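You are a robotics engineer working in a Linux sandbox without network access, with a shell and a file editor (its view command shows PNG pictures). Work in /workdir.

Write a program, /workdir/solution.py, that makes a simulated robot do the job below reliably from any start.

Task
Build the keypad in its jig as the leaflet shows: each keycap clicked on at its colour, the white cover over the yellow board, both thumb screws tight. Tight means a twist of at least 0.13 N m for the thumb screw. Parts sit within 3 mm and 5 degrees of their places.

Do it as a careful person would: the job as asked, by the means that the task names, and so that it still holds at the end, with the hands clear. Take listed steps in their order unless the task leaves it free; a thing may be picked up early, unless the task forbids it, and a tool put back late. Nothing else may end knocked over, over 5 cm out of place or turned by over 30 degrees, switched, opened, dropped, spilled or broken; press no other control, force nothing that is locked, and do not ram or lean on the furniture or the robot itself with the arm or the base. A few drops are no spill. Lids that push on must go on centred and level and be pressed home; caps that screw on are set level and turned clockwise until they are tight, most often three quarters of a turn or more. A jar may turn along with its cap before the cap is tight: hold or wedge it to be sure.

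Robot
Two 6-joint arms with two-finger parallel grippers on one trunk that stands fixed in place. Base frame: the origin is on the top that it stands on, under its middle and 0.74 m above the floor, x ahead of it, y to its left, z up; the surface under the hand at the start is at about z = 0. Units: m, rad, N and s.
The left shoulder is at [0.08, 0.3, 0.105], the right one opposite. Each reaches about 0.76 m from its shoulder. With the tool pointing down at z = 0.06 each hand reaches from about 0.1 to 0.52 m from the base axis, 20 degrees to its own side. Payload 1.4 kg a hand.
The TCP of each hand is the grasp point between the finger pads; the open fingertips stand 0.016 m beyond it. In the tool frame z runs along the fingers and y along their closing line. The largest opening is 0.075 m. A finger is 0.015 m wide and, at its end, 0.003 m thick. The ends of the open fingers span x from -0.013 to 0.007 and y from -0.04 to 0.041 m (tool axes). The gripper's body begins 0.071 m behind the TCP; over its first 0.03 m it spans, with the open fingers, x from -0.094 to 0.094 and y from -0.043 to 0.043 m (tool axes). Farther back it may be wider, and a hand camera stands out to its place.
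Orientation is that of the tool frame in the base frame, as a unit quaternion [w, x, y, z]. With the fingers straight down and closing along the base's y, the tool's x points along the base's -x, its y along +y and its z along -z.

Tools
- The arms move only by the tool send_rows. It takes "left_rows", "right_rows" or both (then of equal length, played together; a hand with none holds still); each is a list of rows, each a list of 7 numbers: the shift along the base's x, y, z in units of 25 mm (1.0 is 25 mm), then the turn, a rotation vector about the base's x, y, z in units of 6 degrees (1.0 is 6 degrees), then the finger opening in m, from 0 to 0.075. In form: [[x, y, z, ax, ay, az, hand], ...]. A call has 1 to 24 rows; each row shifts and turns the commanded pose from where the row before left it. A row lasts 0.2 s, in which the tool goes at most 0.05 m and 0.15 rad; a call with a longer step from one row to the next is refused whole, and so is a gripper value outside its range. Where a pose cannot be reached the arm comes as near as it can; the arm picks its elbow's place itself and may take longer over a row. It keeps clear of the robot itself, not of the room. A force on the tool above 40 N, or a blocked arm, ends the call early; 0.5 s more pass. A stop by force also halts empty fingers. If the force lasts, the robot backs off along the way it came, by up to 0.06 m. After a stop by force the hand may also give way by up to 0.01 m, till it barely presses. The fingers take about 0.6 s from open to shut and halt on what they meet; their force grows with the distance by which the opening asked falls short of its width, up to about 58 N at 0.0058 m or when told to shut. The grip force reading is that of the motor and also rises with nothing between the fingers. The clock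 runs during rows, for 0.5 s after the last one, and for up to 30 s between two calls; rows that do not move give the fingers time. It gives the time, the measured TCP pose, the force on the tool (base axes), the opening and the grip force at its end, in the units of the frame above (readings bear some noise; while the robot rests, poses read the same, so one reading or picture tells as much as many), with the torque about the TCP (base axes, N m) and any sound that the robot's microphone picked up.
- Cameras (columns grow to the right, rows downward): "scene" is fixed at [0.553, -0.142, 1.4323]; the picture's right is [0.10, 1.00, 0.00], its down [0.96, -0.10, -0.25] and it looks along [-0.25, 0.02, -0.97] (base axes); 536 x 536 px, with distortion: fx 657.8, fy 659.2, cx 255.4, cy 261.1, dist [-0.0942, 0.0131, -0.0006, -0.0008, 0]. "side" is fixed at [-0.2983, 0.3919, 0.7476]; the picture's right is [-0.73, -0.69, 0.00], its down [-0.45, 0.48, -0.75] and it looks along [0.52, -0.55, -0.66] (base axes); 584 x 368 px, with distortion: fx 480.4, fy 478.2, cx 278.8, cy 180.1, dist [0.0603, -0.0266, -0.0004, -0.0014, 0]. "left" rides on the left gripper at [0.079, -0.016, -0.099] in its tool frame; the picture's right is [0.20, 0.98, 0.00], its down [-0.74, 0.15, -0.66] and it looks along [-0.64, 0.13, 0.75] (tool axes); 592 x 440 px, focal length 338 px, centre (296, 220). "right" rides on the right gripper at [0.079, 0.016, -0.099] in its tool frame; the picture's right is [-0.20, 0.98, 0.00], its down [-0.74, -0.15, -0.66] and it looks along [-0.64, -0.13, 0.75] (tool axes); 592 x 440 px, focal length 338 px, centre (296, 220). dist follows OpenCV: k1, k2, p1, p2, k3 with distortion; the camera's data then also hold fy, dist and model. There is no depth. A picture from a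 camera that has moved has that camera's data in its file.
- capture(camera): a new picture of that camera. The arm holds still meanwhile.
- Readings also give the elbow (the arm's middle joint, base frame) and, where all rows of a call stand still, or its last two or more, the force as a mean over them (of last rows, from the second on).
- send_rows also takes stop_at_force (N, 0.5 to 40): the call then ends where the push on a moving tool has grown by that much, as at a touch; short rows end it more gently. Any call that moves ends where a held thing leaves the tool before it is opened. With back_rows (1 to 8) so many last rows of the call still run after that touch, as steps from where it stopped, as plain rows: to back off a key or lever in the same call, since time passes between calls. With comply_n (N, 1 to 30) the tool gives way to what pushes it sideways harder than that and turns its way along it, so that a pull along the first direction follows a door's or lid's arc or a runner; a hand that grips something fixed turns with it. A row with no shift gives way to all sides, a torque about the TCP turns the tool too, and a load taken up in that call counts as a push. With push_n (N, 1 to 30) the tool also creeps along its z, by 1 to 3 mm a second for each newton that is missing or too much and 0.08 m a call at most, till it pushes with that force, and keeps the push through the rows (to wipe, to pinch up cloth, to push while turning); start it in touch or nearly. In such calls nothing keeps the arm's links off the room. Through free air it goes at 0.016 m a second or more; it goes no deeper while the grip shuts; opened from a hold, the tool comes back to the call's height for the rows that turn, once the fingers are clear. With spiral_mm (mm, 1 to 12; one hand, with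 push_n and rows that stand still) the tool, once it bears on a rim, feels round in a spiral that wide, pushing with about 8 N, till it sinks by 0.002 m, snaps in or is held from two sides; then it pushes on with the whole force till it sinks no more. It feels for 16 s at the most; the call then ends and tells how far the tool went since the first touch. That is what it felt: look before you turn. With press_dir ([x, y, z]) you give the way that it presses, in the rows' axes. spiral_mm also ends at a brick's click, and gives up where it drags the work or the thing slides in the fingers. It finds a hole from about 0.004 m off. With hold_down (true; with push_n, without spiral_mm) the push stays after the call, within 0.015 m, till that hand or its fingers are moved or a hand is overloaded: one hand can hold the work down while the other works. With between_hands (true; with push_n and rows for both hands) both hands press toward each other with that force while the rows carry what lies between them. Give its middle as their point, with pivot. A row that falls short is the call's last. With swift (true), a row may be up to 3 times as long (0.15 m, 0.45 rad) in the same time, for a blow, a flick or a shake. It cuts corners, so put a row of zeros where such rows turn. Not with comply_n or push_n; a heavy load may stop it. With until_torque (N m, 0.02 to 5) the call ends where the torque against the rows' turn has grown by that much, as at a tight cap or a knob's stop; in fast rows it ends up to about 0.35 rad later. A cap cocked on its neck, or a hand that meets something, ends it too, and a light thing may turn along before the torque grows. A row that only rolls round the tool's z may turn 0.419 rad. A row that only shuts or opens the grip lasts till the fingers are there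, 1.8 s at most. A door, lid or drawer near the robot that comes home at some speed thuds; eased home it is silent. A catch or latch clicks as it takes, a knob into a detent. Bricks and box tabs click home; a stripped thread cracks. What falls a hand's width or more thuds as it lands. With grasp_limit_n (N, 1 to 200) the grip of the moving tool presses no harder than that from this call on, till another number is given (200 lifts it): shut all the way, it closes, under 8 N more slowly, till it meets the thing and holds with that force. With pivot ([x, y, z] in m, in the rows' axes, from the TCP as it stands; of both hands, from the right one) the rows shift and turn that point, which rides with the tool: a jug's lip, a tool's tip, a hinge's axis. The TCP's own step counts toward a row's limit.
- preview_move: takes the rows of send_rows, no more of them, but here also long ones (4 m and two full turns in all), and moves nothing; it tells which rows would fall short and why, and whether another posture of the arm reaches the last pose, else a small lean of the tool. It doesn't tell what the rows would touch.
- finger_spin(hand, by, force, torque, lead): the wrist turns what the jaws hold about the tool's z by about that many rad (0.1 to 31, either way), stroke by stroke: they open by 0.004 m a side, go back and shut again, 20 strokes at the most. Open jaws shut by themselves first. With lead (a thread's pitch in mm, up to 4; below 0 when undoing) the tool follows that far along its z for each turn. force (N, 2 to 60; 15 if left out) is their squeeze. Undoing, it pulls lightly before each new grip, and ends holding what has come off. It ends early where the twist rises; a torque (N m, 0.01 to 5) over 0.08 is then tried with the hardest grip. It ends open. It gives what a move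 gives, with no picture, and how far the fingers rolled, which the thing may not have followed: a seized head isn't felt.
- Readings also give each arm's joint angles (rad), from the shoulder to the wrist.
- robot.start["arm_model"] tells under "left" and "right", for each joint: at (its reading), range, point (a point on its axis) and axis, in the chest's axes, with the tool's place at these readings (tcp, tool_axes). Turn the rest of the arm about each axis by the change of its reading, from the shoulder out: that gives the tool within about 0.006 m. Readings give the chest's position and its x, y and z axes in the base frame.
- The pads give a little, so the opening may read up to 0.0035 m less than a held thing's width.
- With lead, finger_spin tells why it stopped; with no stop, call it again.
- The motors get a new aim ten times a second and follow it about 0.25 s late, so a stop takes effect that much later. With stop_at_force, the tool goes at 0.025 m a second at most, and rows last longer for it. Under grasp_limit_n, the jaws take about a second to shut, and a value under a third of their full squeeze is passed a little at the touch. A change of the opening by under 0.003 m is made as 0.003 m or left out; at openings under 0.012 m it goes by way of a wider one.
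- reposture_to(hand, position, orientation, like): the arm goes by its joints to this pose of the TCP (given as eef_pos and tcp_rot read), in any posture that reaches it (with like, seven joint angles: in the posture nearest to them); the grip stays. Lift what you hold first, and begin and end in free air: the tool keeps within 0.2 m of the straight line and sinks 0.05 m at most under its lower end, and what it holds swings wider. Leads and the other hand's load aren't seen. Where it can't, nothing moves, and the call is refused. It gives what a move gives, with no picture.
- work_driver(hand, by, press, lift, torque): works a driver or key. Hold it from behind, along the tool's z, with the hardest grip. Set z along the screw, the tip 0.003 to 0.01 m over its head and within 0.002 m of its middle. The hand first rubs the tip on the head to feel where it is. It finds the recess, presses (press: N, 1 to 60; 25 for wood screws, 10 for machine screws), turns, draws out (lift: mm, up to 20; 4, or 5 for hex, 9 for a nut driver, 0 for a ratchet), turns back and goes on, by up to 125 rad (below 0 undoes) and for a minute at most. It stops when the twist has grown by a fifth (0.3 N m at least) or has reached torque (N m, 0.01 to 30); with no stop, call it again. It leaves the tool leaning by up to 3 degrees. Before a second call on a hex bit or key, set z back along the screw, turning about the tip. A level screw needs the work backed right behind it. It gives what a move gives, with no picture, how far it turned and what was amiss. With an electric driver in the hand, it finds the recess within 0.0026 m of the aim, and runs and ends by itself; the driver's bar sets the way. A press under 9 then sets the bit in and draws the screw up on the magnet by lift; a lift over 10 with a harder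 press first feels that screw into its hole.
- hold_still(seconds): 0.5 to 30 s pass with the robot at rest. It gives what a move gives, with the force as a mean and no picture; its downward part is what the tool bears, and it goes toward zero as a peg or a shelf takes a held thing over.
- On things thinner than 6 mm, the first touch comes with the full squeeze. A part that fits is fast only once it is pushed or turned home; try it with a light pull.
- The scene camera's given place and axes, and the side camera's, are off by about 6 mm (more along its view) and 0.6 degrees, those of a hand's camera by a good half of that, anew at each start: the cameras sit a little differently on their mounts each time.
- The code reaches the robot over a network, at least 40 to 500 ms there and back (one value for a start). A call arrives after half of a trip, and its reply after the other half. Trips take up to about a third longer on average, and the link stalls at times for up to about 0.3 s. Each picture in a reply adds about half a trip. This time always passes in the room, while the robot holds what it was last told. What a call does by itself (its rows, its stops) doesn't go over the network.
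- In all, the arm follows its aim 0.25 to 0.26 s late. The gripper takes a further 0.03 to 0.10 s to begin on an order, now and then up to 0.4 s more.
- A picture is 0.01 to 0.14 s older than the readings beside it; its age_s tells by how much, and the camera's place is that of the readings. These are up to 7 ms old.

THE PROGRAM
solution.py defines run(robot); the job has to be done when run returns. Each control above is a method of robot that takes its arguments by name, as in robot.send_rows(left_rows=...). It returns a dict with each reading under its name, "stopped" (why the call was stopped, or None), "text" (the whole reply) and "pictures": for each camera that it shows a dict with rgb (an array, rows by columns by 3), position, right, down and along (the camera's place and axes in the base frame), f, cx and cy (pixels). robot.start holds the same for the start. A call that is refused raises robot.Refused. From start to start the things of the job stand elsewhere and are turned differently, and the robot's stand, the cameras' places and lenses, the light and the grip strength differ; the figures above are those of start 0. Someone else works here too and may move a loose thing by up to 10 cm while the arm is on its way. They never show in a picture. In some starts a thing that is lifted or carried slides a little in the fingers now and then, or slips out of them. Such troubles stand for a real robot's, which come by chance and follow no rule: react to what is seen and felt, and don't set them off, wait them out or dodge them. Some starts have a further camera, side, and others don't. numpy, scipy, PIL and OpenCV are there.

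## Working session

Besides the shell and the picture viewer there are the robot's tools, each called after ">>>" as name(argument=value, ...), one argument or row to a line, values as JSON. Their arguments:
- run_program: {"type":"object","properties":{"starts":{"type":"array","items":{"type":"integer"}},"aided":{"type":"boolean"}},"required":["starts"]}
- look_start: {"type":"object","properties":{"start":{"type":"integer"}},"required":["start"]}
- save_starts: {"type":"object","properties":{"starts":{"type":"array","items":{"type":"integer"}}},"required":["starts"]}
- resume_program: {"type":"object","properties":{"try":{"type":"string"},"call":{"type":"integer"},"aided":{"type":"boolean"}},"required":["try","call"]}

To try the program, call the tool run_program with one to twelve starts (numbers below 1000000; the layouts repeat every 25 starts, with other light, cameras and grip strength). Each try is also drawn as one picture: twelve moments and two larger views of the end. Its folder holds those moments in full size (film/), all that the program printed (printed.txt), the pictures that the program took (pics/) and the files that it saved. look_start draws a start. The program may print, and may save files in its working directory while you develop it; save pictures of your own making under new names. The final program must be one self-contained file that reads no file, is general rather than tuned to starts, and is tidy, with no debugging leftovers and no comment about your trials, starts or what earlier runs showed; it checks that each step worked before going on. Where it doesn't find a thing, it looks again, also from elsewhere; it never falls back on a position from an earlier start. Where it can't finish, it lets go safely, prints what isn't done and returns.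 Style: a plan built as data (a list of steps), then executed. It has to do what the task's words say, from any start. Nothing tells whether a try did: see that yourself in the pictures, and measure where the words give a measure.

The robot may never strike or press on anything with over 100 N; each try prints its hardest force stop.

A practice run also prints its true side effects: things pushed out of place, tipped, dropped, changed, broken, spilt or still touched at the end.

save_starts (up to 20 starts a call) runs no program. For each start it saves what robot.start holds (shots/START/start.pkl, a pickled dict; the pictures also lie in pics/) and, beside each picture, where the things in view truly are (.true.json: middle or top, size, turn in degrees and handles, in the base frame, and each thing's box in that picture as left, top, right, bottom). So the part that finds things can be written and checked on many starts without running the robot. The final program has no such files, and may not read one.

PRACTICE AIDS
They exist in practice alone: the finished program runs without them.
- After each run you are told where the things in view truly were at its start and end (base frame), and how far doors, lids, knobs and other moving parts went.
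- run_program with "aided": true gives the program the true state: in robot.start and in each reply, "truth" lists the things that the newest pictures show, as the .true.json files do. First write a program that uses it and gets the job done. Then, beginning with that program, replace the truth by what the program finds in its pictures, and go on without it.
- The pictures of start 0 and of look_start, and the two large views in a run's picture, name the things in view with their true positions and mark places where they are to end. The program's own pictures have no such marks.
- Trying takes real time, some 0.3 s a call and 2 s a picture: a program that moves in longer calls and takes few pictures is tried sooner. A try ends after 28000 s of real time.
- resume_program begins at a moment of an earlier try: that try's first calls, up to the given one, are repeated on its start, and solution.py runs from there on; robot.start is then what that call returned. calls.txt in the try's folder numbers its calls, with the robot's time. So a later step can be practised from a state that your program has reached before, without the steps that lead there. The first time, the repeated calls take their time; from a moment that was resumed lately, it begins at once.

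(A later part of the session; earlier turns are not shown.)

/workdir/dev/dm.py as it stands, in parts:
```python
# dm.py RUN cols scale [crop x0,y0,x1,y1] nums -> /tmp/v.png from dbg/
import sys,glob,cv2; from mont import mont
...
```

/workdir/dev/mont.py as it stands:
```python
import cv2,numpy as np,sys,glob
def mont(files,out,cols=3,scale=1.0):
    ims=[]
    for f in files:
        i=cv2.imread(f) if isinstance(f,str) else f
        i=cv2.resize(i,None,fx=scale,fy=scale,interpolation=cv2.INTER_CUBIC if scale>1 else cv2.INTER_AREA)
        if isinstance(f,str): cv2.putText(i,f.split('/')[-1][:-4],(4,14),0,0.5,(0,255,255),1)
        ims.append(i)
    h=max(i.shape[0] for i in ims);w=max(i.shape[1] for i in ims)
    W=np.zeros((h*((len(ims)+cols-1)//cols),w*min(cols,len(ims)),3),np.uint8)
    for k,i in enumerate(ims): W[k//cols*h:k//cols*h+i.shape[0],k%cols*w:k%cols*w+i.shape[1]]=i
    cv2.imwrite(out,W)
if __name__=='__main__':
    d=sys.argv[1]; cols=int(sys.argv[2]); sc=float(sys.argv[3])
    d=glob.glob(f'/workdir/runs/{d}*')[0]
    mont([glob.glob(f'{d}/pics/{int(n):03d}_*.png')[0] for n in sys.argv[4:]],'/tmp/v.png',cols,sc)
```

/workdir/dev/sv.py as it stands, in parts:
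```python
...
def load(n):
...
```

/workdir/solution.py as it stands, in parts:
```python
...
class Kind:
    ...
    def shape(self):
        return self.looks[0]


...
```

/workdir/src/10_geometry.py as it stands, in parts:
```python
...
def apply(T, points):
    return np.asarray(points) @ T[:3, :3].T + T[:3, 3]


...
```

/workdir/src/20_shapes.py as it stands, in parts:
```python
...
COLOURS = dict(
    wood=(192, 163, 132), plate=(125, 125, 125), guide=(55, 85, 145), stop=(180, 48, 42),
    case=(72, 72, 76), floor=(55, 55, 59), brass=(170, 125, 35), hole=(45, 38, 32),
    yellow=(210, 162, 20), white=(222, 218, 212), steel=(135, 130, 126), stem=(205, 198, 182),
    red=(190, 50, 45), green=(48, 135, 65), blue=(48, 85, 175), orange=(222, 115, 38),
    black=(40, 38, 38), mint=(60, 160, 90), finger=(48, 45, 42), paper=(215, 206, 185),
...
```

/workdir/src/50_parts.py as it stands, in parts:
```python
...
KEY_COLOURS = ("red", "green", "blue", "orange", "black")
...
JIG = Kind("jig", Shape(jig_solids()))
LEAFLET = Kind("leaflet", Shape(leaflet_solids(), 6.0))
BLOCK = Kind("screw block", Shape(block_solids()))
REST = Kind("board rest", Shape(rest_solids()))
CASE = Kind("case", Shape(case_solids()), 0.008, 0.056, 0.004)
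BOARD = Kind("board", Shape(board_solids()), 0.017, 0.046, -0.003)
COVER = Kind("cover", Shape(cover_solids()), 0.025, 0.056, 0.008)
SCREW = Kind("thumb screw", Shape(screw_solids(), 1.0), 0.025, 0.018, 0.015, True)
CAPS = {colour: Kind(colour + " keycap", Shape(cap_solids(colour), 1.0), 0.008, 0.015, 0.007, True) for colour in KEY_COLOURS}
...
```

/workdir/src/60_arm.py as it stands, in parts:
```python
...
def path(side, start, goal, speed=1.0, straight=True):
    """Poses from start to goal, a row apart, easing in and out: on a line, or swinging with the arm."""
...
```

```bash
cd /workdir && cat src/72_search.py; cat dev/debug.py dev/ex.py dev/base.py dev/mk.sh dev/ed.py
```

```text
# ---------------------------------------------------------------- finding things on the table

CELL = 0.003
CELLS = np.stack(np.meshgrid(np.arange(-0.48, 0.75, CELL), np.arange(-0.81, 0.81, CELL), indexing="ij"), -1)
WOOD = tone(np.array(COLOURS["wood"]))


def closeness(hues, hue, width):
    return np.exp(-0.5 * (norm(hues - hue, axis=-1) / width) ** 2)


def table_hue(world, views):
    """The commonest warm hue that one camera shows just in front of the robot."""
    points, hues = np.mgrid[0.08:0.4:0.01, -0.4:0.4:0.01, 0:1].reshape(3, -1).T, []
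    for view in views:
        pixels = view.pixels(apply(inverse(world.camera(view)), points))
        hues.append(tone(view.sample(pixels))[view.shows(pixels), 1:])
    hues, hue = np.vstack(hues), WOOD[1:]
    for width in (0.12, 0.08, 0.06, 0.04, 0.03, 0.02, 0.02):
        hue = np.average(hues, 0, closeness(hues, hue, width) + 1e-12)
    return hue


def contrast(view):
    """The picture's tones, less those of the bare table nearby."""
    tones = view.tones()
    few, near = tones[::4, ::4], np.r_[0, view.eye.hue]
    for _ in range(3):
        bare = (closeness(few[..., 1:], near[..., 1:], 0.03) * view.free[::4, ::4] + 1e-9)[..., None]
        usual = np.r_[(few[..., :1] * bare).sum() / bare.sum(), view.eye.hue]
        near = (cv2.GaussianBlur(few * bare, (0, 0), 9) + 0.02 * usual) / (cv2.GaussianBlur(bare, (0, 0), 9)[..., None] + 0.02)
    return np.float32(tones - cv2.resize(near, tones.shape[1::-1]))


def slide(image, kernel):
    return cv2.filter2D(image, -1, kernel, borderType=cv2.BORDER_CONSTANT)


def detail(image):
    return image - cv2.GaussianBlur(image, (0, 0), 2.0, borderType=cv2.BORDER_CONSTANT)


def spun(image, degrees):
    return cv2.warpAffine(image, cv2.getRotationMatrix2D(((len(image) - 1) / 2,) * 2, degrees, 1), image.shape[:2])


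def peaks(scores, cells, most, apart):
    """The best places in score maps, given as (degrees, map), as (score, pose)."""
    best, angle = np.zeros(cells.shape[:2], np.float32), np.zeros(cells.shape[:2])
    for degrees, score in scores:
        angle[score > best] = np.radians(degrees)
        best = np.maximum(best, score)
    for _ in range(most):
        cell = np.unravel_index(best.argmax(), best.shape)
        yield float(best[cell]), flat(*cells[cell], angle[cell])
        best[norm(cells - cells[cell], axis=-1) < apart] = 0


def template(shape, palette, step, rim):
    """The contrast that the shape shows from above, and the cells that it and a rim of table cover."""
    size = step * int((norm(shape.corners[:, :2], axis=1).max() + rim) / CELL / step + 1)
    steps = np.arange(-size, size + 1) * CELL
    points = np.stack(np.meshgrid(steps, steps, [0.0], indexing="ij"), -1).reshape(-1, 3)
    material = shape.cast(100 * UP, unit(points - 100 * UP))[1].reshape(len(steps), -1)
    tones = np.float32((tone(palette[material]) - WOOD) * (material >= 0)[..., None])
    around = np.float32(cv2.distanceTransform(np.uint8(material < 0), cv2.DIST_L2, 3) * CELL <= rim)
    return cv2.GaussianBlur(tones, (0, 0), 0.7 * step)[::step, ::step].copy(), around[::step, ::step].copy()


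class Overhead:
    """What some views show on a level plane, cell by cell, and where any of them sees the bare table."""

    def __init__(self, world, views, level, allowed=True):
        points = np.dstack([CELLS, np.full(CELLS.shape[:2], level)]).astype(np.float32)
        total, self.bare = np.zeros(CELLS.shape[:2] + (7,), np.float32), np.zeros(CELLS.shape[:2], np.float32)
        for view in views:
            camera = world.camera(view)
            seen = apply(inverse(camera).astype(np.float32), points)
            pixels, far = view.pixels(seen).astype(np.float32), norm(seen, axis=-1)
            shown = view.shows(pixels) & (seen[..., 2] > 0) & (camera[2, 3] > 0.3 * far)
            for leaflet in world.of(LEAFLET):
                into = inverse(leaflet.T) @ camera
                shown[shown] = LEAFLET.shape.cast(into[:3, 3], unit(seen[shown]) @ into[:3, :3].T)[1] < 0
            values, far = cv2.remap(contrast(view), pixels, None, cv2.INTER_LINEAR)[shown], far[shown, None]
            total[shown] += np.c_[values, values ** 2, far ** 0] * (view.focal[0] / 1000) ** 2 * camera[2, 3] ** 3 / far ** 5
            self.bare[shown] = np.maximum(self.bare[shown], closeness(values[:, 1:], 0, 0.035))
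        self.allowed = allowed & np.ones(self.bare.shape, bool)
        self.layers = total / (total[..., 6:] + 0.02) * self.allowed[..., None]
        for x, y, length, width in FEET:
            self.layers[(abs(CELLS - (x, y)) < (length / 2, width / 2)).all(-1)] = 0

    def table(self):
        """The corners of the table top, as far as it is seen."""
        solid = cv2.morphologyEx(np.uint8(self.bare > 0.5), cv2.MORPH_OPEN, np.ones((7, 7)))
        _, patches = cv2.connectedComponents(cv2.dilate(solid, np.ones((11, 11))))
        cells = CELLS[(patches == np.bincount(patches[solid > 0]).argmax()) & (solid > 0)]
        return cells[ConvexHull(cells).vertices]

    def leaflet(self, jig):
        """Where, near the jig, the leaflet's front foot best follows an edge of the bare table, as (score, pose)."""
        x, y = np.meshgrid(*[np.arange(-42, 43) * 2 * CELL] * 2, indexing="ij")
        inside, front = (abs(x) < 0.21) & (abs(y) < 0.0965), (abs(x) < 0.228) & (abs(y + 0.085) < 0.03)
        kernel = np.float32(sum(weight * part / part.sum() for weight, part in
                                ((1, front & ~inside), (-0.7, front & inside), (-0.5, inside))))
        beside = abs((CELLS - jig.T[:2, 3]) @ jig.T[:2, :2])
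        bare, near = cv2.pyrDown(np.maximum(self.bare, (beside < (0.155, 0.055)).all(-1))), norm(beside[::2, ::2], axis=-1) < 0.36
        scores = ((degrees, slide(bare, spun(kernel, degrees)) * near) for degrees in range(0, 360, 2))
        return next(peaks(scores, CELLS[::2, ::2], 1, 0.0))

    def places(self, kind):
        """Where it looks most like this kind of thing, as (likeness, pose)."""
        layers, step = (self.layers, 1) if kind.round else (cv2.pyrDown(self.layers), 2)
        looks = [template(kind.shape, palette, step, 0.006 if kind.round else 0.012) for palette in kind.shape.palettes]
        if kind is BOARD:  # Glare comes and goes on it; its fine pattern stays.
            pattern, looks = detail(layers[..., :3]), [(detail(tones), around) for tones, around in looks]
            layers = np.dstack([pattern, pattern ** 2, layers[..., 6]])
        care = np.float32([0.1 if len(looks) > 1 else 1, 1, 1])
        allowed = self.allowed & (cv2.blur(self.bare, (19, 19) if kind.round else (61, 61)) > (0.42 if kind.round else 0.15))

        def score(degrees, tones, around):
            expected = spun(tones, degrees)
            power = expected ** 2 @ care
            return degrees, 2 * sum(slide(layers[..., c], expected[..., c] * care[c]) for c in range(3)) / (
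                slide(layers[..., 3:6] @ care, spun(around, degrees)) + slide(layers[..., 6], 0.7 * power)
                + 0.3 * power.sum()) * allowed[::step, ::step]

        scores = (score(degrees, *look) for degrees in range(0, 1 if kind.round else 360, 5) for look in looks)
        return peaks(scores, CELLS[::step, ::step], 8 if kind.round else 6, max(0.02, 0.25 * kind.shape.radius))


def best_views(world, views, thing):
    """The views that show some of the thing, those that show it whole and large first."""
    def merit(view):
        points = apply(inverse(world.camera(view)) @ thing.T, thing.kind.shape.points[::5])
        share = (view.shows(view.pixels(points)) & (points[:, 2] > 0)).mean()
        return share ** 2 * np.sqrt(view.focal[0] / norm(points.mean(0))) * (share > 0.1)

    merits = {view: merit(view) for view in views}
    return sorted((view for view in views if merits[view] > 0), key=merits.get, reverse=True)


def evidence(world, views, thing):
    """How well the best views bear out that the thing is where it is believed to be."""
    fits = (world.observe(view, thing, least=np.inf) for view in best_views(world, views, thing))
    scores = sorted(islice((found.score for found in fits if found.sought >= 12), 3), reverse=True)[:2]
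    return float(np.mean(scores)) * (1.0 if len(scores) > 1 else 0.9) if scores else 0.0


def gland_evidence(world, views, T):
    """How much the spot where a case at T has its cable gland differs from the table on both sides of it."""
    spots = np.array([(x, y + side, 0.008) for side in (0, -0.013, 0.013) for x in (0.126, 0.129, 0.132) for y in (-0.002, 0, 0.002)])
    total, weights = 0.04, 0.5
    for view in views:
        points = apply(inverse(world.camera(view)) @ T, spots)
        pixels = view.pixels(points)
        clear = (view.shows(pixels) & (points[:, 2] > 0) & np.isinf(render(world.scene(view), unit(points))[0])).reshape(3, -1)
        tones = tone(view.sample(pixels)).reshape(3, -1, 3)
        gaps = [norm((tones[0, clear[0]] - np.median(tones[n, clear[n]], 0)) * (0.3, 1, 1), axis=1).sum() for n in (1, 2) if clear[n].any()]
        if gaps:
            sharpness = (view.focal[0] / norm(points[0]) / 1000) ** 2
            total, weights = total + sharpness * min(gaps), weights + sharpness * clear[0].sum()
    return total / weights


def standing(world, kind, T):
    """The poses that a thing found at about T may have."""
    if kind is SCREW:
        holes = [block.T @ flat(0.022 * end, 0, 0, 0.004) for block in world.of(BLOCK) for end in ENDS]
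        return [hole for hole in holes if norm(hole[:2, 3] - T[:2, 3]) < 0.016] or [T]
    return [T @ flat(0, 0, yaw, 0.013 * (kind is BOARD)) for yaw in ((0, np.pi) if kind in (JIG, BOARD, COVER) else (0,))]


def occupied(world, kind, T):
    """Whether a known thing is where one of this kind seems to be."""
    return any(thing.kind.shape.distance(apply(inverse(thing.T), T[None, :3, 3] * (1, 1, 0)) * (1, 1, 0) + 0.002 * UP)
               < 0.004 + 0.008 * thing.kind.round for thing in world.things
               if not thing.holder and (kind, thing.kind) not in ((SCREW, BLOCK), (BOARD, REST)))


def search(world, views, wanted, allowed):
    """Add to the world those of the wanted kinds, one for each mention, that the views show in the allowed cells."""
    wanted, candidates, doubtful = list(wanted), [], []
    for level in sorted({kind.level for kind in wanted}):
        overhead = Overhead(world, views, level, allowed)
        for kind in dict.fromkeys(kind for kind in wanted if kind.level == level):
            candidates += [(score, kind, T) for score, T in overhead.places(kind) if score > 0.25]
    candidates += [(0.8, SCREW, block.T @ flat(0.022 * end, 0)) for block in world.of(BLOCK) for end in ENDS]
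    for queue, least in ((candidates, 0.75), (doubtful, 0.55)):
        for score, kind, T in sorted(queue, key=lambda candidate: -candidate[0] - (not candidate[1].round)):
            if kind not in wanted or occupied(world, kind, T):
                continue
            rough = doubt(4, 0.2, 0.05, 0.01) if kind.round else doubt(20 if kind is JIG else 7, 0.2, 0.05, 4)
            thing, tried = world.add(kind, T, rough), []
            for thing.T in standing(world, kind, T):
                tried.append((evidence(world, views, thing), thing.T))
            proof, thing.T = max(tried, key=lambda trial: trial[0])
            LOG.append((kind.name, round(score, 2), (T[:2, 3] * 1000).round(), [round(t[0], 2) for t in tried]))
            if proof < least:
                world.forget(thing)
                doubtful += [(proof, kind, T)] * (queue is candidates and proof >= 0.55)
                continue
            wanted.remove(kind)
            shown = best_views(world, views, thing)
            for view in shown:
                world.observe(view, thing)
            if kind is CASE:
                LOG.append([gland_evidence(world, shown, T) for T in (thing.T, thing.T @ flat(0, 0, np.pi))])
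                thing.T = max(thing.T, thing.T @ flat(0, 0, np.pi), key=lambda T: gland_evidence(world, shown, T))
    return wanted


def within(corners, points):
    """How far points lie inside the convex outline of these corners."""
    planes = ConvexHull(corners).equations
    return -(points[..., :2] @ planes[:, :2].T + planes[:, 2]).max(-1)
LOG=[]
# ---- dev only
import pickle as _pk, time as _time, os as _os
np.set_printoptions(precision=1,suppress=True,linewidth=200)
DBG=dict(n=0,calls=0)
def fmt(T): return f'[{T[0,3]*1e3:.1f} {T[1,3]*1e3:.1f} {T[2,3]*1e3:.1f} yaw {np.degrees(heading(T)):.1f} tilt {np.degrees(tilt(T)):.1f}]'
def six(d): return f'{d[:3]*1e3}{np.degrees(d[3:])}'
def dbg_draw(view,shape,T,others,label):
    if not hasattr(view,'dbg'):
        view.dbg=cv2.resize((255*(view.rgb/255)**0.8).astype(np.uint8)[:,:,::-1],None,fx=2,fy=2,interpolation=cv2.INTER_CUBIC); view.lines=0
    o=Outline(view,shape,T,others,most=1500)
    if len(o.points):
        at,n,off,al=o.search(T,2)
        for p,f,a in zip(at,off,al):
            q=(p+0.5)*2-0.5; cv2.circle(view.dbg,(int(q[0]*16),int(q[1]*16)),14,(0,255,0) if a>0 and abs(f)<1 else (255,0,255),-1,cv2.LINE_AA,4)
    view.lines+=1; cv2.putText(view.dbg,label,(5,26*view.lines),0,0.8,(0,0,255),2)
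    _os.makedirs('dbg',exist_ok=True); cv2.imwrite(f'dbg/{getattr(view,"n",0):03d}.jpg',view.dbg)
_match=World.match
def _m(self,view,thing,T,cov):
    f=_match(self,view,thing,T,cov)
    if not DBG.get('quiet'): dbg_draw(view,thing.kind.shape,f.T,self.scene(view,thing),f'{getattr(view,"n",0)} {thing.kind.name} {f.score:.2f} {f.count}')
    return f
World.match=_m
for _c in (Arm,FixedCamera):
    def _wrap(f):
        def g(self):
            v=f(self); v.n=DBG['calls']; return v
        return g
    _c.capture=_wrap(_c.capture)
class Spy:
    def __init__(s,r): s.r=r; s.start=r.start; s.Refused=r.Refused; s.truth=r.start.get('truth')
    def __getattr__(s,k):
        def f(**kw):
            o=getattr(s.r,k)(**kw); DBG['calls']+=1; s.truth=o.get('truth',s.truth); s.last=o
            if k!='capture':
                extra={x:o[x] for x in o if not x.startswith(('left_','right_','chest','left joints','right joints')) and x not in('clock','text','truth','pictures','stops so far') and not x.startswith('stopped in') and o[x] is not None}
                if extra: print('   call',DBG['calls'],k,extra)
            return o
        return f
import io as _io
class _P(_pk.Pickler):
    def persistent_id(s,o):
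        if isinstance(o,Spy): return 'robot'
        if isinstance(o,Kind): return 'K:'+o.name
        if isinstance(o,type) and globals().get(o.__name__) is o and o.__module__==__name__: return 'C:'+o.__name__
class _U(_pk.Unpickler):
    def persistent_load(s,p):
        if p=='robot': return s.robot
        if p[:2]=='C:': return globals()[p[2:]]
        return {k.name:k for k in list(globals().values())+list(CAPS.values()) if isinstance(k,Kind)}[p[2:]]
def save_ck(obj):
    with open(f'ck{DBG["calls"]:04d}.pkl','wb') as f: _P(f).dump(obj)
    print('CK',DBG['calls'])
def load_ck(robot,run,call):
    import glob
    u=_U(open(glob.glob(f'/workdir/runs/{run}*/ck{call:04d}.pkl')[0],'rb')); u.robot=Spy(robot); DBG['calls']=call
    return u.load()
REC=[]
_play=Arm.play
def _p(self,poses,still=1,**o):
    q0,a0=self.joints,self.aim; r=_play(self,poses,still,**o)
    REC.append(dict(side=self.side,q0=q0,a0=a0,q=self.joints,aim=self.aim,F=self.force,M=np.array(self.reply[self.side+'_wrist_torque']),o=o,n=len(poses),call=DBG['calls'],want=getattr(self,'_want',None))); self._want=None
    with open('rec.pkl','wb') as f: _pk.dump(REC,f)
    return r
Arm.play=_p
_cmd=Arm.command
def _c2(self,j): self._want=j; return _cmd(self,j)
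Arm.command=_c2
def tool(x,y,z,yaw,lean=0.0):
    "fingertips at x,y,z; camera looks along yaw"
    return pose((x,y,z),turn(UP*yaw)@turn([0,-lean,0])@DOWN)@pose((0,0,-0.016))
class X:
    def __init__(s,robot,init):
        s.r=Spy(robot); s.arms={h:Arm(s.r,h) for h in SIDES}; s.w=World(s.arms.values()); s.t={}
        for h,a in s.arms.items(): print('calib',a.calibrate(robot.start['pictures'][h]))
        for n,(k,x,y,yaw,z,sd) in init.items(): s.t[n]=s.w.add(k,flat(x*MM,y*MM,np.radians(yaw),z*MM),doubt(sd,0.2,0.05,0.01 if k.round else sd/3))
    def look(s,a,*names,least=0.45):
        v=a.capture(); out=[]
        for n in names:
            t=s.t[n]
            if t.holder: f=s.w.observe_held(v,t,np.r_[0.7*MM,0.3*MM,0.7*MM,np.radians([0.3,0.4,0.3])],least); out.append(f'{n} held {f.score:.2f} {fmt(t.place)}')
            else: f=s.w.observe(v,t,least); out.append(f'{n} {f.score:.2f} {fmt(t.T)}')
        print(v.n,*out)
    def pick(s,a,n,G,also=(),extra=0.014,**kw):
        t=s.t[n]; a.opening=min(OPEN,t.kind.width+extra)
        a.move(shifted(t.T@G,UP*0.07),straight=False); s.look(a,n,*also)
        a.move(shifted(t.T@G,UP*0.03)); s.look(a,n,*also)
        a.move(t.T@G,0.3); a.settle(t.T@G); s.look(a,n,*also); a.settle(t.T@G,within=0.001)
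        print('  at grasp',six(difference(a.T,t.T@G)),a.force)
        a.opening=0.0; a.play([],still=2,**kw); t.holder,t.grip=a,inverse(a.T)@t.T; a.held=t; t.grip[1,3]*=0.2
        print('  width',a.width,a.reply[a.side+'_gripper_force'],a.force); s.look(a,n)
        a.move(shifted(a.T,UP*0.05),0.4); s.look(a,n); print('  grip',six(difference(t.grip,inverse(G))),a.width)
    def hover(s,a,n,goal,h,also,settle=True):
        t=s.t[n]; T=lambda:shifted(goal()@inverse(t.grip),UP*h)
        a.move(T(),0.5)
        if settle: a.settle(T(),apply(t.grip,[(x,0,0) for x in ((0,) if t.kind.round else (-0.09,0.09))]),0.0007)
        s.look(a,*also,n); print('  off',six(difference(t.place,goal())),'F',a.force)
    def press(s,a,n,goal,steps,also=()):
        t=s.t[n]
        for d in steps:
            S=link_frames(a.side,a.aim)[-1]; a.play(path(a.side,S,shifted(S,-UP*d*MM),0.05),still=2)
            print('  press',d,six(difference(t.place,goal())),'F',a.force,'cmd',(link_frames(a.side,a.aim)[-1]-a.reading)[:3,3]*1e3)
        s.look(a,*also,n); print('  off',six(difference(t.place,goal())))
    def release(s,a,n,extra=0.012):
        t=s.t[n]; P=t.place; a.opening=min(OPEN,t.kind.width+extra); a.play([],still=2); t.holder=a.held=None
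        s.w.relocate(t,P,doubt(1.5,1.5,0.1 if t.kind.round else 1,0.01 if t.kind.round else 1)); a.move(shifted(a.T,UP*0.05),0.4); s.look(a,n)
    def push(s,a,n,goal,also=(),rows=5,**kw):
        t=s.t[n]; c=a.reply['clock']; a.play([],still=rows,press_dir=[0,0,-1],**kw); a.aim=a.joints
        print('  pushed',kw,six(difference(t.place,goal())),'F',a.force,round(a.reply['clock']-c,1)); print('  ',[l for l in a.reply['text'].split('\n') if not l.startswith(('left','right','chest','clock'))])
        s.look(a,*also,n); print('  off',six(difference(t.place,goal())))
_mv=Arm.move
def _mv2(self,T,*a,**k):
    assert slack(self.joints_at(T))>0.01,(fmt(T),self.joints_at(T))
    return _mv(self,T,*a,**k)
Arm.move=_mv2
import glob,json,pickle,sys,os
for _f in sorted(glob.glob('/workdir/src/*.py')):
    exec(compile(open(_f).read(),_f,'exec'))
from mont import mont
np.set_printoptions(precision=2,suppress=True,linewidth=170)
def loadpic(f):
    j=json.load(open(f[:-4]+'.json')); j['rgb']=cv2.imread(f)[:,:,::-1].copy(); return j
def draw(view,items,scale=2,gamma=1.0,crop=None):
    im=(255*(view.rgb/255)**gamma).astype(np.uint8)[:,:,::-1]
    im=cv2.resize(im,None,fx=scale,fy=scale,interpolation=cv2.INTER_CUBIC)
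    for it in items:
        sh,T=it[:2]; o=Outline(view,sh,T,*it[2:],most=2000)
        if len(o.points)==0: continue
        at,n,off,al=o.search(T,2)
        for p,f,a in zip(at,off,al):
            q=(p+0.5)*scale-0.5
            cv2.circle(im,(int(q[0]*16),int(q[1]*16)),int(7*scale),(0,255,0) if a>0 and abs(f)<1 else (255,0,255),-1,cv2.LINE_AA,4)
    if crop: im=im[int(crop[1]*scale):int(crop[3]*scale),int(crop[0]*scale):int(crop[2]*scale)]
    return im
#!/bin/bash
# usage: mk.sh body.py  -> solution.py from the src parts plus a body
cd /workdir; cat src/[0-8]*.py "$@" > solution.py; python3 -m py_compile solution.py
def sub(f,a,b,n=1):
    f=f if '/' in f else __import__('glob').glob(f'/workdir/src/{f}*')[0]
    s=open(f).read(); assert s.count(a)>=1,(f,a); assert n==0 or s.count(a)==n,(f,a,s.count(a)); open(f,'w').write(s.replace(a,b))
def between(f,a,b,new):
    f=f if '/' in f else __import__('glob').glob(f'/workdir/src/{f}*')[0]
    s=open(f).read(); i=s.index(a); j=s.index(b,i) if b else len(s); open(f,'w').write(s[:i]+new+s[j:])
```

```bash
cd /workdir && ls dev runs | head -100; cat dev/survey_body.py; cat dev/t25.py dev/sv.py dev/tab.py; cat /tmp/sum25.sh; python3 dev/tab.py | head -80
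```

```text
dev:
ba.py
base.py
debug.py
dm.py
ed.py
ex.py
expl_head.py
kin0.py
mk.sh
models.py
mont.py
ortho.py
survey_body.py
sv.py
t25.py
tab.py
worlds

runs:
003_start3
004_start0
005_start0
006_start0
007_start0
008_start2
009_start2
010_start2
011_start2
012_start2
013_start2
014_start2
015_start2
016_start2
017_start2
018_start2
019_start25
019_start26
019_start28
019_start29
019_start31
019_start33
020_start2
021_start27
021_start30
021_start32
021_start34
021_start35
021_start36
021_start37
021_start38
021_start39
021_start40
022_start41
022_start42
022_start43
022_start44
022_start45
022_start46
022_start47
022_start48
022_start49
import pickle
def pack(p):
    p=dict(p); p['rgb']=cv2.imencode('.png',np.asarray(p['rgb']))[1]; return p
def run(robot):
    arms={h:Arm(robot,h) for h in SIDES}; log=[]
    start=dict(robot.start); start['pictures']={k:pack(p) for k,p in start['pictures'].items()}
    for h in sorted(SIDES,key=lambda h:SIDES[h]*arms[h].joints[0]):
        a=arms[h]; a.opening=0.004
        a.move(pose_of(h,(a.joints[0],0.19,0.15,np.pi,0,0)),straight=False)
        for sw,r,z,p in [(s,.19,.15,0) for s in (10,-25,-55,-82)]+[(s,.23,.1,.25) for s in (-55,0,55)]+[(s,.3,.15,0) for s in (20,-15,-50)]+[(50,.19,.15,0)]:
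            a.move(pose_of(h,(np.radians(sw)*SIDES[h],r,z,np.pi+p,0,0)),straight=False)
            o=robot.capture(camera=h); log.append((h,a.reply,pack(o['pictures'][h]),o.get('truth')))
            if 'reach' in a.reply['text'] or a.reply['stopped']: print(h,sw,r,a.reply['text'][:300])
    o=robot.capture(camera='scene'); log.append(('scene',None,pack(o['pictures']['scene']),o.get('truth')))
    pickle.dump((start,log),open('survey.pkl','wb'))
import sys,time; sys.path.insert(0,'/workdir/dev')
from sv import *
f=lambda T:f'({T[0,3]*1e3:.0f},{T[1,3]*1e3:.0f},{T[2,3]*1e3:.0f},{np.degrees(heading(T)):.0f})'
verbose='v' in sys.argv
os.makedirs('/workdir/dev/worlds',exist_ok=True)
for n in [int(a) for a in sys.argv[1:] if a.isdigit()] or starts():
    r,arms,cam,w,allv,truth=load(n); P=lambda v:posture_of(v.eye.side,link_frames(v.eye.side,v.joints)[-1])
    views=allv[:3]+[v for v in allv[3:] if v.joints is None or (P(v)[1]<0.225 and P(v)[2]>0.135)]
    for e in (*arms.values(),cam): e.hue=table_hue(w,[v for v in views if v.eye is e])
    t0=time.time(); LOG.clear(); miss=[]
    table=Overhead(w,views,0).table(); miss+=search(w,views,[JIG],within(table,CELLS)>0.02)
    o=Overhead(w,views,0); table=o.table(); on=within(table,CELLS)>0.02
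    ls,T=o.leaflet(w.of(JIG)[0]); w.add(LEAFLET,T,doubt(5,0.2,0.05,1))
    for wanted in ([CASE,BOARD,COVER,BLOCK],[SCREW]*2+[*CAPS.values()]*2): left=search(w,views,wanted,on); miss+=left
    first=[k.name for k in miss if k is not BLOCK]
    if first: miss=search(w,allv,[k for k in miss if k is not BLOCK],on)
    out=[]; pairs=[]
    for t in w.things:
        c=[q for q in truth if q['name'].endswith({'case':'keypad case','board':'keypad board'}.get(t.kind.name,t.kind.name))]
        if c: Q=apply(t.T,(0.0065*(t.kind is CASE),0,0)); pairs.append((t,Q[:2],min(c,key=lambda q:norm(Q[:2]-q['centre'][:2]))))
    A=np.array([p[1] for p in pairs]); B=np.array([p[2]['centre'][:2] for p in pairs]); ok=norm(A-B,axis=1)<0.03; a0,b0=A[ok].mean(0),B[ok].mean(0)
    th=np.arctan2(np.cross(A[ok]-a0,B[ok]-b0).sum(),((A[ok]-a0)*(B[ok]-b0)).sum()); R=turn(UP*th)[:2,:2]
    for t,Q,q in pairs:
        e=norm(R@(Q-a0)+b0-q['centre'][:2])*1e3; dy=0 if t.kind.round else np.degrees(wrap(heading(t.T)+th-np.radians(q['yaw'])))
        if t.kind in (LEAFLET,BLOCK): dy=(dy+90)%180-90
        if e>4 or abs(dy)>2: out.append(f'{t.kind.name} ERR {e:.0f}mm {dy:.0f}d')
    print(n,'1st',first,'MISS',[k.name for k in miss],*out,f'leaf {ls:.2f} gland',*[np.round(np.sort(l)*100) for l in LOG if isinstance(l,list)],f'edge {table[:,1].min():.3f} {table[:,0].max():.3f}')
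    if verbose: print('   ',*[f'{l[0][:6]} {l[1]} {l[2]} {l[3]};' for l in LOG if isinstance(l,tuple) and ('keycap' not in l[0] or max(l[3])<0.9)])
    pickle.dump(([(t.kind.name,t.T) for t in w.things],{h:a.error for h,a in arms.items()},o.bare>0.6,table),open(f'/workdir/dev/worlds/{n}.pkl','wb'))
# offline access to survey data
from base import *
sys.path.insert(0,'/tmp')
def unpack(p):
    p=dict(p); p['rgb']=cv2.imdecode(p['rgb'],1); return p
class Fake:
    pass
def starts(): return sorted(int(f.split('_start')[1].split('/')[0]) for f in glob.glob('/workdir/runs/*/survey.pkl') if int(f.split('/')[3][:3])>=19)
def load(n):
    start,log=pickle.load(open(sorted(glob.glob(f'/workdir/runs/*_start{n}/survey.pkl'))[-1],'rb'))
    r=Fake(); r.start=dict(start,pictures={k:unpack(p) for k,p in start['pictures'].items()})
    arms={h:Arm(r,h) for h in SIDES}; cam=FixedCamera(r,'scene',list(arms.values())); views=[]
    views.append(cam.view_of(r.start['pictures']['scene']))
    for h,a in arms.items(): a.calibrate(r.start['pictures'][h]); views.append(a.view_of(r.start['pictures'][h]))
    truth={}
    for h,rep,p,tr in log:
        if h=='scene': v=cam.view_of(unpack(p))
        else: arms[h].note(rep); v=arms[h].view_of(unpack(p))
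        views.append(v)
        for t in (tr['things'] if isinstance(tr,dict) else tr or []): truth[(t['name'],tuple(t['centre']))]=t
    return r,arms,cam,World([*arms.values(),cam]),views,list(truth.values())
import json,glob,pickle,numpy as np,os
def things(i):
    T={}
    for f in glob.glob(f'shots/{i}/pics/*.true.json'):
        for t in json.load(open(f))['things']:
            T[(t['name'],tuple(t['centre']))]=t
    return list(T.values())
if __name__=='__main__':
  for i in range(25):
    T=things(i)
    d=pickle.load(open(f'shots/{i}/start.pkl','rb'))
    print('==',i,list(d['pictures']),'L',d['left_eef_pos'],'R',d['right_eef_pos'],'cam',d['pictures']['scene']['position'],d['pictures']['scene']['f'], d['pictures']['left']['f'])
    for n in ['grey keypad case','yellow keypad board','white keypad cover','thumb screw']:
        print('   ',n[:6],[(t['centre'],t['yaw'],t['tilt']) for t in T if t['name']==n])
    k=np.array([t['centre'] for t in T if 'keycap' in t['name']])
    print('    caps',len(k),k.min(0),k.max(0),'tilts',set(t['tilt'] for t in T if 'keycap' in t['name']), 'others',set(t['name'] for t in T if not any(s in t['name'] for s in ['keycap','keypad','thumb','board rest'])))
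cd /workdir; export OMP_NUM_THREADS=1 OPENBLAS_NUM_THREADS=1; (python3 -W ignore dev/t25.py v $(seq 25 37) > /tmp/a.txt 2>&1 & python3 -W ignore dev/t25.py v $(seq 38 49) > /tmp/b.txt 2>&1; wait); cat /tmp/a.txt /tmp/b.txt | python3 -c "
import sys,re
for l in sys.stdin:
    if l[0]!=' ': print(re.sub(r'leaf .* edge|1st |MISS |\[\] |ERR ','',l.strip())[:-6],end=' ')
    else:
        b=[x for x in l.split(';') if 'board' in x]
        print(re.sub(r'\[[^]]*\.\] ','',b[0].strip()) if b else '',end=' | ')"
== 0 ['scene', 'right', 'left', 'side'] L [0.3993, 0.297, 0.1307] R [0.1573, -0.5372, 0.1315] cam [ 0.553  -0.142   1.4323] 657.8 337.7
    grey k [([0.152, -0.003, 0.016], 98.0, 0)]
    yellow [([0.274, 0.174, 0.019], -94.0, 0)]
    white  [([0.471, 0.225, 0.011], 29.0, 0)]
    thumb  [([0.412, -0.399, 0.017], -105.0, 0), ([0.401, -0.441, 0.017], -105.0, 0)]
    caps 10 [ 0.161 -0.534  0.008] [ 0.336 -0.195  0.008] tilts {0} others set()
== 1 ['scene', 'right', 'left', 'side'] L [0.3997, 0.2965, 0.1302] R [0.3995, -0.2967, 0.1307] cam [-0.0798  0.201   1.0814] 512.3 337.7
    grey k [([0.096, 0.142, 0.016], -154.0, 0)]
    yellow [([0.237, 0.353, 0.019], -96.0, 0)]
    white  [([0.366, 0.164, 0.011], 89.0, 0)]
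    thumb  [([0.191, -0.095, 0.013], -2.0, 0), ([0.44, -0.285, 0.017], -70.0, 0)]
    caps 9 [ 0.135 -0.458  0.008] [ 0.355 -0.168  0.008] tilts {0} others {'screw block'}
== 2 ['scene', 'right', 'left', 'side'] L [0.399, 0.2967, 0.1299] R [0.3991, -0.2965, 0.1304] cam [0.5617 0.1089 1.4045] 666.2 337.7
    grey k [([0.158, 0.092, 0.016], -81.0, 0)]
    yellow [([0.242, 0.36, 0.019], -96.0, 0)]
    white  [([0.499, 0.341, 0.011], 158.0, 0)]
    thumb  [([0.386, -0.223, 0.017], -96.0, 0), ([0.382, -0.267, 0.017], -96.0, 0)]
    caps 10 [ 0.171 -0.381  0.008] [ 0.365 -0.025  0.008] tilts {0} others {'screw block'}
== 3 ['scene', 'right', 'left', 'side'] L [0.3989, 0.2968, 0.1314] R [0.3994, -0.2971, 0.1308] cam [-0.1133 -0.3004  0.8965] 594.0 337.7
    grey k [([0.234, 0.172, 0.016], -92.0, 0)]
    yellow [([0.237, 0.449, 0.019], -119.0, 0)]
    white  [([0.461, 0.549, 0.011], 32.0, 0)]
    thumb  [([0.509, -0.124, 0.013], -97.0, 0), ([0.458, -0.076, 0.013], -175.0, 0)]
    caps 10 [ 0.169 -0.261  0.008] [0.392 0.076 0.008] tilts {0} others {'leaflet'}
== 4 ['scene', 'right', 'left', 'side'] L [0.3991, 0.2965, 0.1091] R [0.3994, -0.2969, 0.1311] cam [-0.3161 -0.2454  0.8511] 546.9 337.7
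    grey k [([0.214, 0.207, 0.016], -101.0, 0)]
    yellow [([0.159, 0.456, 0.019], -65.0, 0)]
    white  [([0.367, 0.508, 0.011], -89.0, 0)]
    thumb  [([0.376, -0.13, 0.013], 151.0, 0), ([0.433, -0.079, 0.017], -92.0, 0)]
    caps 10 [ 0.067 -0.234  0.008] [0.386 0.041 0.008] tilts {0} others {'screw block'}
== 5 ['scene', 'right', 'left', 'side'] L [0.3994, 0.2962, 0.1305] R [0.3994, -0.2967, 0.1307] cam [-0.038  -0.3589  0.8944] 545.1 337.7
    grey k [([0.186, 0.192, 0.016], -106.0, 0)]
    yellow [([0.179, 0.452, 0.019], -88.0, 0)]
    white  [([0.491, 0.464, 0.011], 12.0, 0)]
    thumb  [([0.531, -0.089, 0.013], -169.0, 0), ([0.385, -0.172, 0.017], -90.0, 0)]
    caps 10 [ 0.079 -0.272  0.008] [0.393 0.009 0.008] tilts {0} others {'screw block'}
== 6 ['scene', 'right', 'left', 'side'] L [0.3993, 0.2972, 0.1178] R [0.1572, -0.537, 0.1306] cam [0.4852 0.0541 1.0342] 490.6 337.7
    grey k [([0.218, -0.049, 0.016], -103.0, 0)]
    yellow [([0.222, 0.197, 0.019], -85.0, 0)]
    white  [([0.423, 0.061, 0.011], -95.0, 0)]
    thumb  [([0.385, -0.378, 0.017], -90.0, 0), ([0.354, -0.318, 0.013], 124.0, 0)]
    caps 10 [ 0.12  -0.528  0.008] [ 0.44  -0.236  0.008] tilts {0} others set()
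== 7 ['scene', 'right', 'left', 'side'] L [0.3974, 0.2968, 0.1311] R [0.3993, -0.2971, 0.1306] cam [-0.159  -0.0815  1.509 ] 634.6 337.7
    grey k [([0.229, -0.064, 0.016], -94.0, 0)]
    yellow [([0.263, 0.179, 0.019], -89.0, 0)]
    white  [([0.433, 0.257, 0.011], 52.0, 0)]
    thumb  [([0.387, -0.411, 0.017], -96.0, 0), ([0.382, -0.455, 0.017], -96.0, 0)]
    caps 10 [ 0.054 -0.64   0.008] [ 0.414 -0.245  0.008] tilts {0} others {'screw block'}
== 8 ['scene', 'right', 'left', 'side'] L [0.4001, 0.2965, 0.1163] R [0.3995, -0.2966, 0.1309] cam [-0.1157 -0.2176  1.3754] 677.8 337.7
    grey k [([0.206, 0.216, 0.016], 100.0, 0)]
    yellow [([0.219, 0.473, 0.019], -125.0, 0)]
    white  [([0.406, 0.473, 0.011], -67.0, 0)]
    thumb  [([0.45, 0.08, 0.013], -55.0, 0), ([0.452, 0.001, 0.013], 107.0, 0)]
    caps 9 [ 0.153 -0.211  0.008] [0.333 0.042 0.008] tilts {0} others {'leaflet', 'screw block'}
== 9 ['scene', 'right', 'left', 'side'] L [0.3996, 0.2966, 0.132] R [0.3992, -0.2967, 0.1309] cam [-0.0998  0.0223  0.6186] 270.6 337.7
    grey k [([0.194, 0.182, 0.016], 107.0, 0)]
    yellow [([0.207, 0.515, 0.019], -59.0, 0)]
    white  [([0.526, 0.533, 0.011], -149.0, 0)]
    thumb  [([0.336, -0.031, 0.013], 175.0, 0), ([0.542, -0.09, 0.013], -131.0, 0)]
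    caps 10 [ 0.156 -0.23   0.008] [0.445 0.007 0.008] tilts {0} others {'leaflet'}
== 10 ['scene', 'right', 'left', 'side'] L [0.3995, 0.297, 0.1283] R [0.1572, -0.537, 0.1308] cam [0.3353 0.1563 1.1206] 491.9 337.7
    grey k [([0.161, -0.107, 0.016], 109.0, 0)]
    yellow [([0.262, 0.185, 0.019], -65.0, 0)]
    white  [([0.467, 0.094, 0.011], 150.0, 0)]
    thumb  [([0.397, -0.308, 0.017], -99.0, 0), ([0.39, -0.352, 0.017], -99.0, 0)]
    caps 10 [ 0.135 -0.59   0.008] [ 0.425 -0.27   0.008] tilts {0} others set()
== 11 ['scene', 'right', 'left', 'side'] L [0.3993, 0.2962, 0.1304] R [0.399, -0.2965, 0.1308] cam [-0.027 -0.116  1.043] 506.1 337.7
    grey k [([0.124, 0.008, 0.016], -97.0, 0)]
    yellow [([0.191, 0.41, 0.019], -56.0, 0)]
    white  [([0.439, 0.526, 0.011], -27.0, 0)]
    thumb  [([0.404, -0.105, 0.017], -93.0, 0), ([0.41, -0.203, 0.013], 79.0, 0)]
    caps 10 [ 0.199 -0.284  0.008] [ 0.343 -0.053  0.008] tilts {0} others {'leaflet'}
== 12 ['scene', 'right', 'left', 'side'] L [0.3994, 0.2965, 0.1287] R [0.3996, -0.2963, 0.1308] cam [ 0.5883 -0.2863  0.9148] 548.3 337.7
    grey k [([0.227, 0.194, 0.016], -91.0, 0)]
    yellow [([0.202, 0.43, 0.019], -126.0, 0)]
    white  [([0.391, 0.376, 0.011], -63.0, 0)]
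    thumb  [([0.434, 0.031, 0.013], -151.0, 0), ([0.512, -0.099, 0.013], -163.0, 0)]
    caps 10 [ 0.111 -0.179  0.008] [0.483 0.074 0.008] tilts {0} others {'leaflet'}
== 13 ['scene', 'right', 'left', 'side'] L [0.3997, 0.2963, 0.1112] R [0.3998, -0.297, 0.1307] cam [-0.1571 -0.3082  0.8923] 596.8 337.7
    grey k [([0.219, 0.215, 0.016], -78.0, 0)]Exception ignored on flushing sys.stdout:
BrokenPipeError: [Errno 32] Broken pipe
```

View /workdir/start0/pics/000_scene.png

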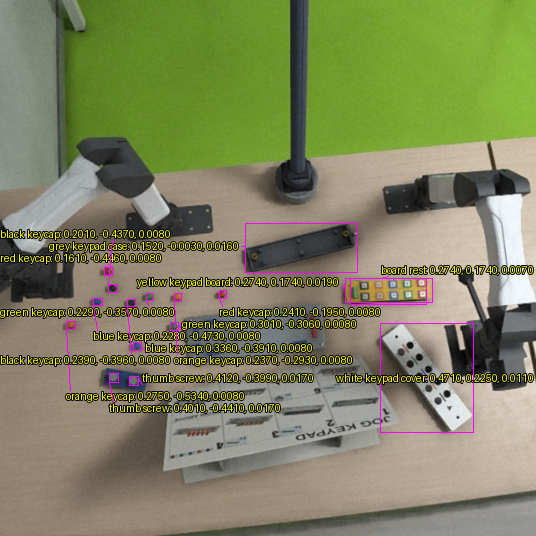

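```bash
cd /workdir && cat > dev/maps.py <<'EOF'
import sys; sys.path.insert(0,'/workdir/dev')
from base import *
KINDS={k.name:k for k in [JIG,LEAFLET,BLOCK,REST,CASE,BOARD,COVER,SCREW,*CAPS.values()]}
COL={'jig':(140,140,140),'leaflet':(150,200,220),'screw block':(200,100,40),'case':(60,60,60),'board':(0,200,230),'cover':(255,255,255),'thumb screw':(255,0,255),'board rest':(90,90,90)}
for c in KEY_COLOURS: COL[c+' keycap']=COLOURS[c][::-1]
def px(p,s): return np.stack([(0.75-p[...,1])*s,(0.72-p[...,0])*s],-1).round().astype(np.int32)
def drawmap(things,table,s=260,bare=None):
    im=np.full((int(0.87*s),int(1.5*s),3),100,np.uint8)
    cv2.fillConvexPoly(im,px(table,s),(150,180,200))
    for n,T in things:
        k=KINDS[n]; cv2.fillConvexPoly(im,cv2.convexHull(px(apply(T,k.shape.corners),s)),COL[n])
        if n in('jig','case','board','cover'): cv2.circle(im,tuple(map(int,px(apply(T,(0.12 if n!='board' else .08,0,0)),s))),3,(0,160,0),-1)
    for y in (-.3,.3):
        c=tuple(map(int,px(np.array([.06,y]),s))); cv2.circle(im,c,int(.036*s),(0,0,0),-1); cv2.circle(im,c,int(.46*s),(0,0,160),1)
    cv2.circle(im,tuple(map(int,px(np.zeros(2),s))),int(.048*s),(0,0,0),-1)
    return im
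if __name__=='__main__':
    ims=[]
    for n in range(25,50):
        th,err,bare,table=pickle.load(open(f'/workdir/dev/worlds/{n}.pkl','rb'))
        im=drawmap(th,table); cv2.putText(im,str(n-25),(3,20),0,0.7,(0,0,255),2); ims.append(cv2.copyMakeBorder(im,1,1,1,1,0))
    ims+= [ims[0]*0]*3
    cv2.imwrite('/tmp/v.png',np.vstack([np.hstack(ims[i:i+4]) for i in range(0,28,4)]))
EOF
python3 dev/maps.py
```

```text
(no output)
```

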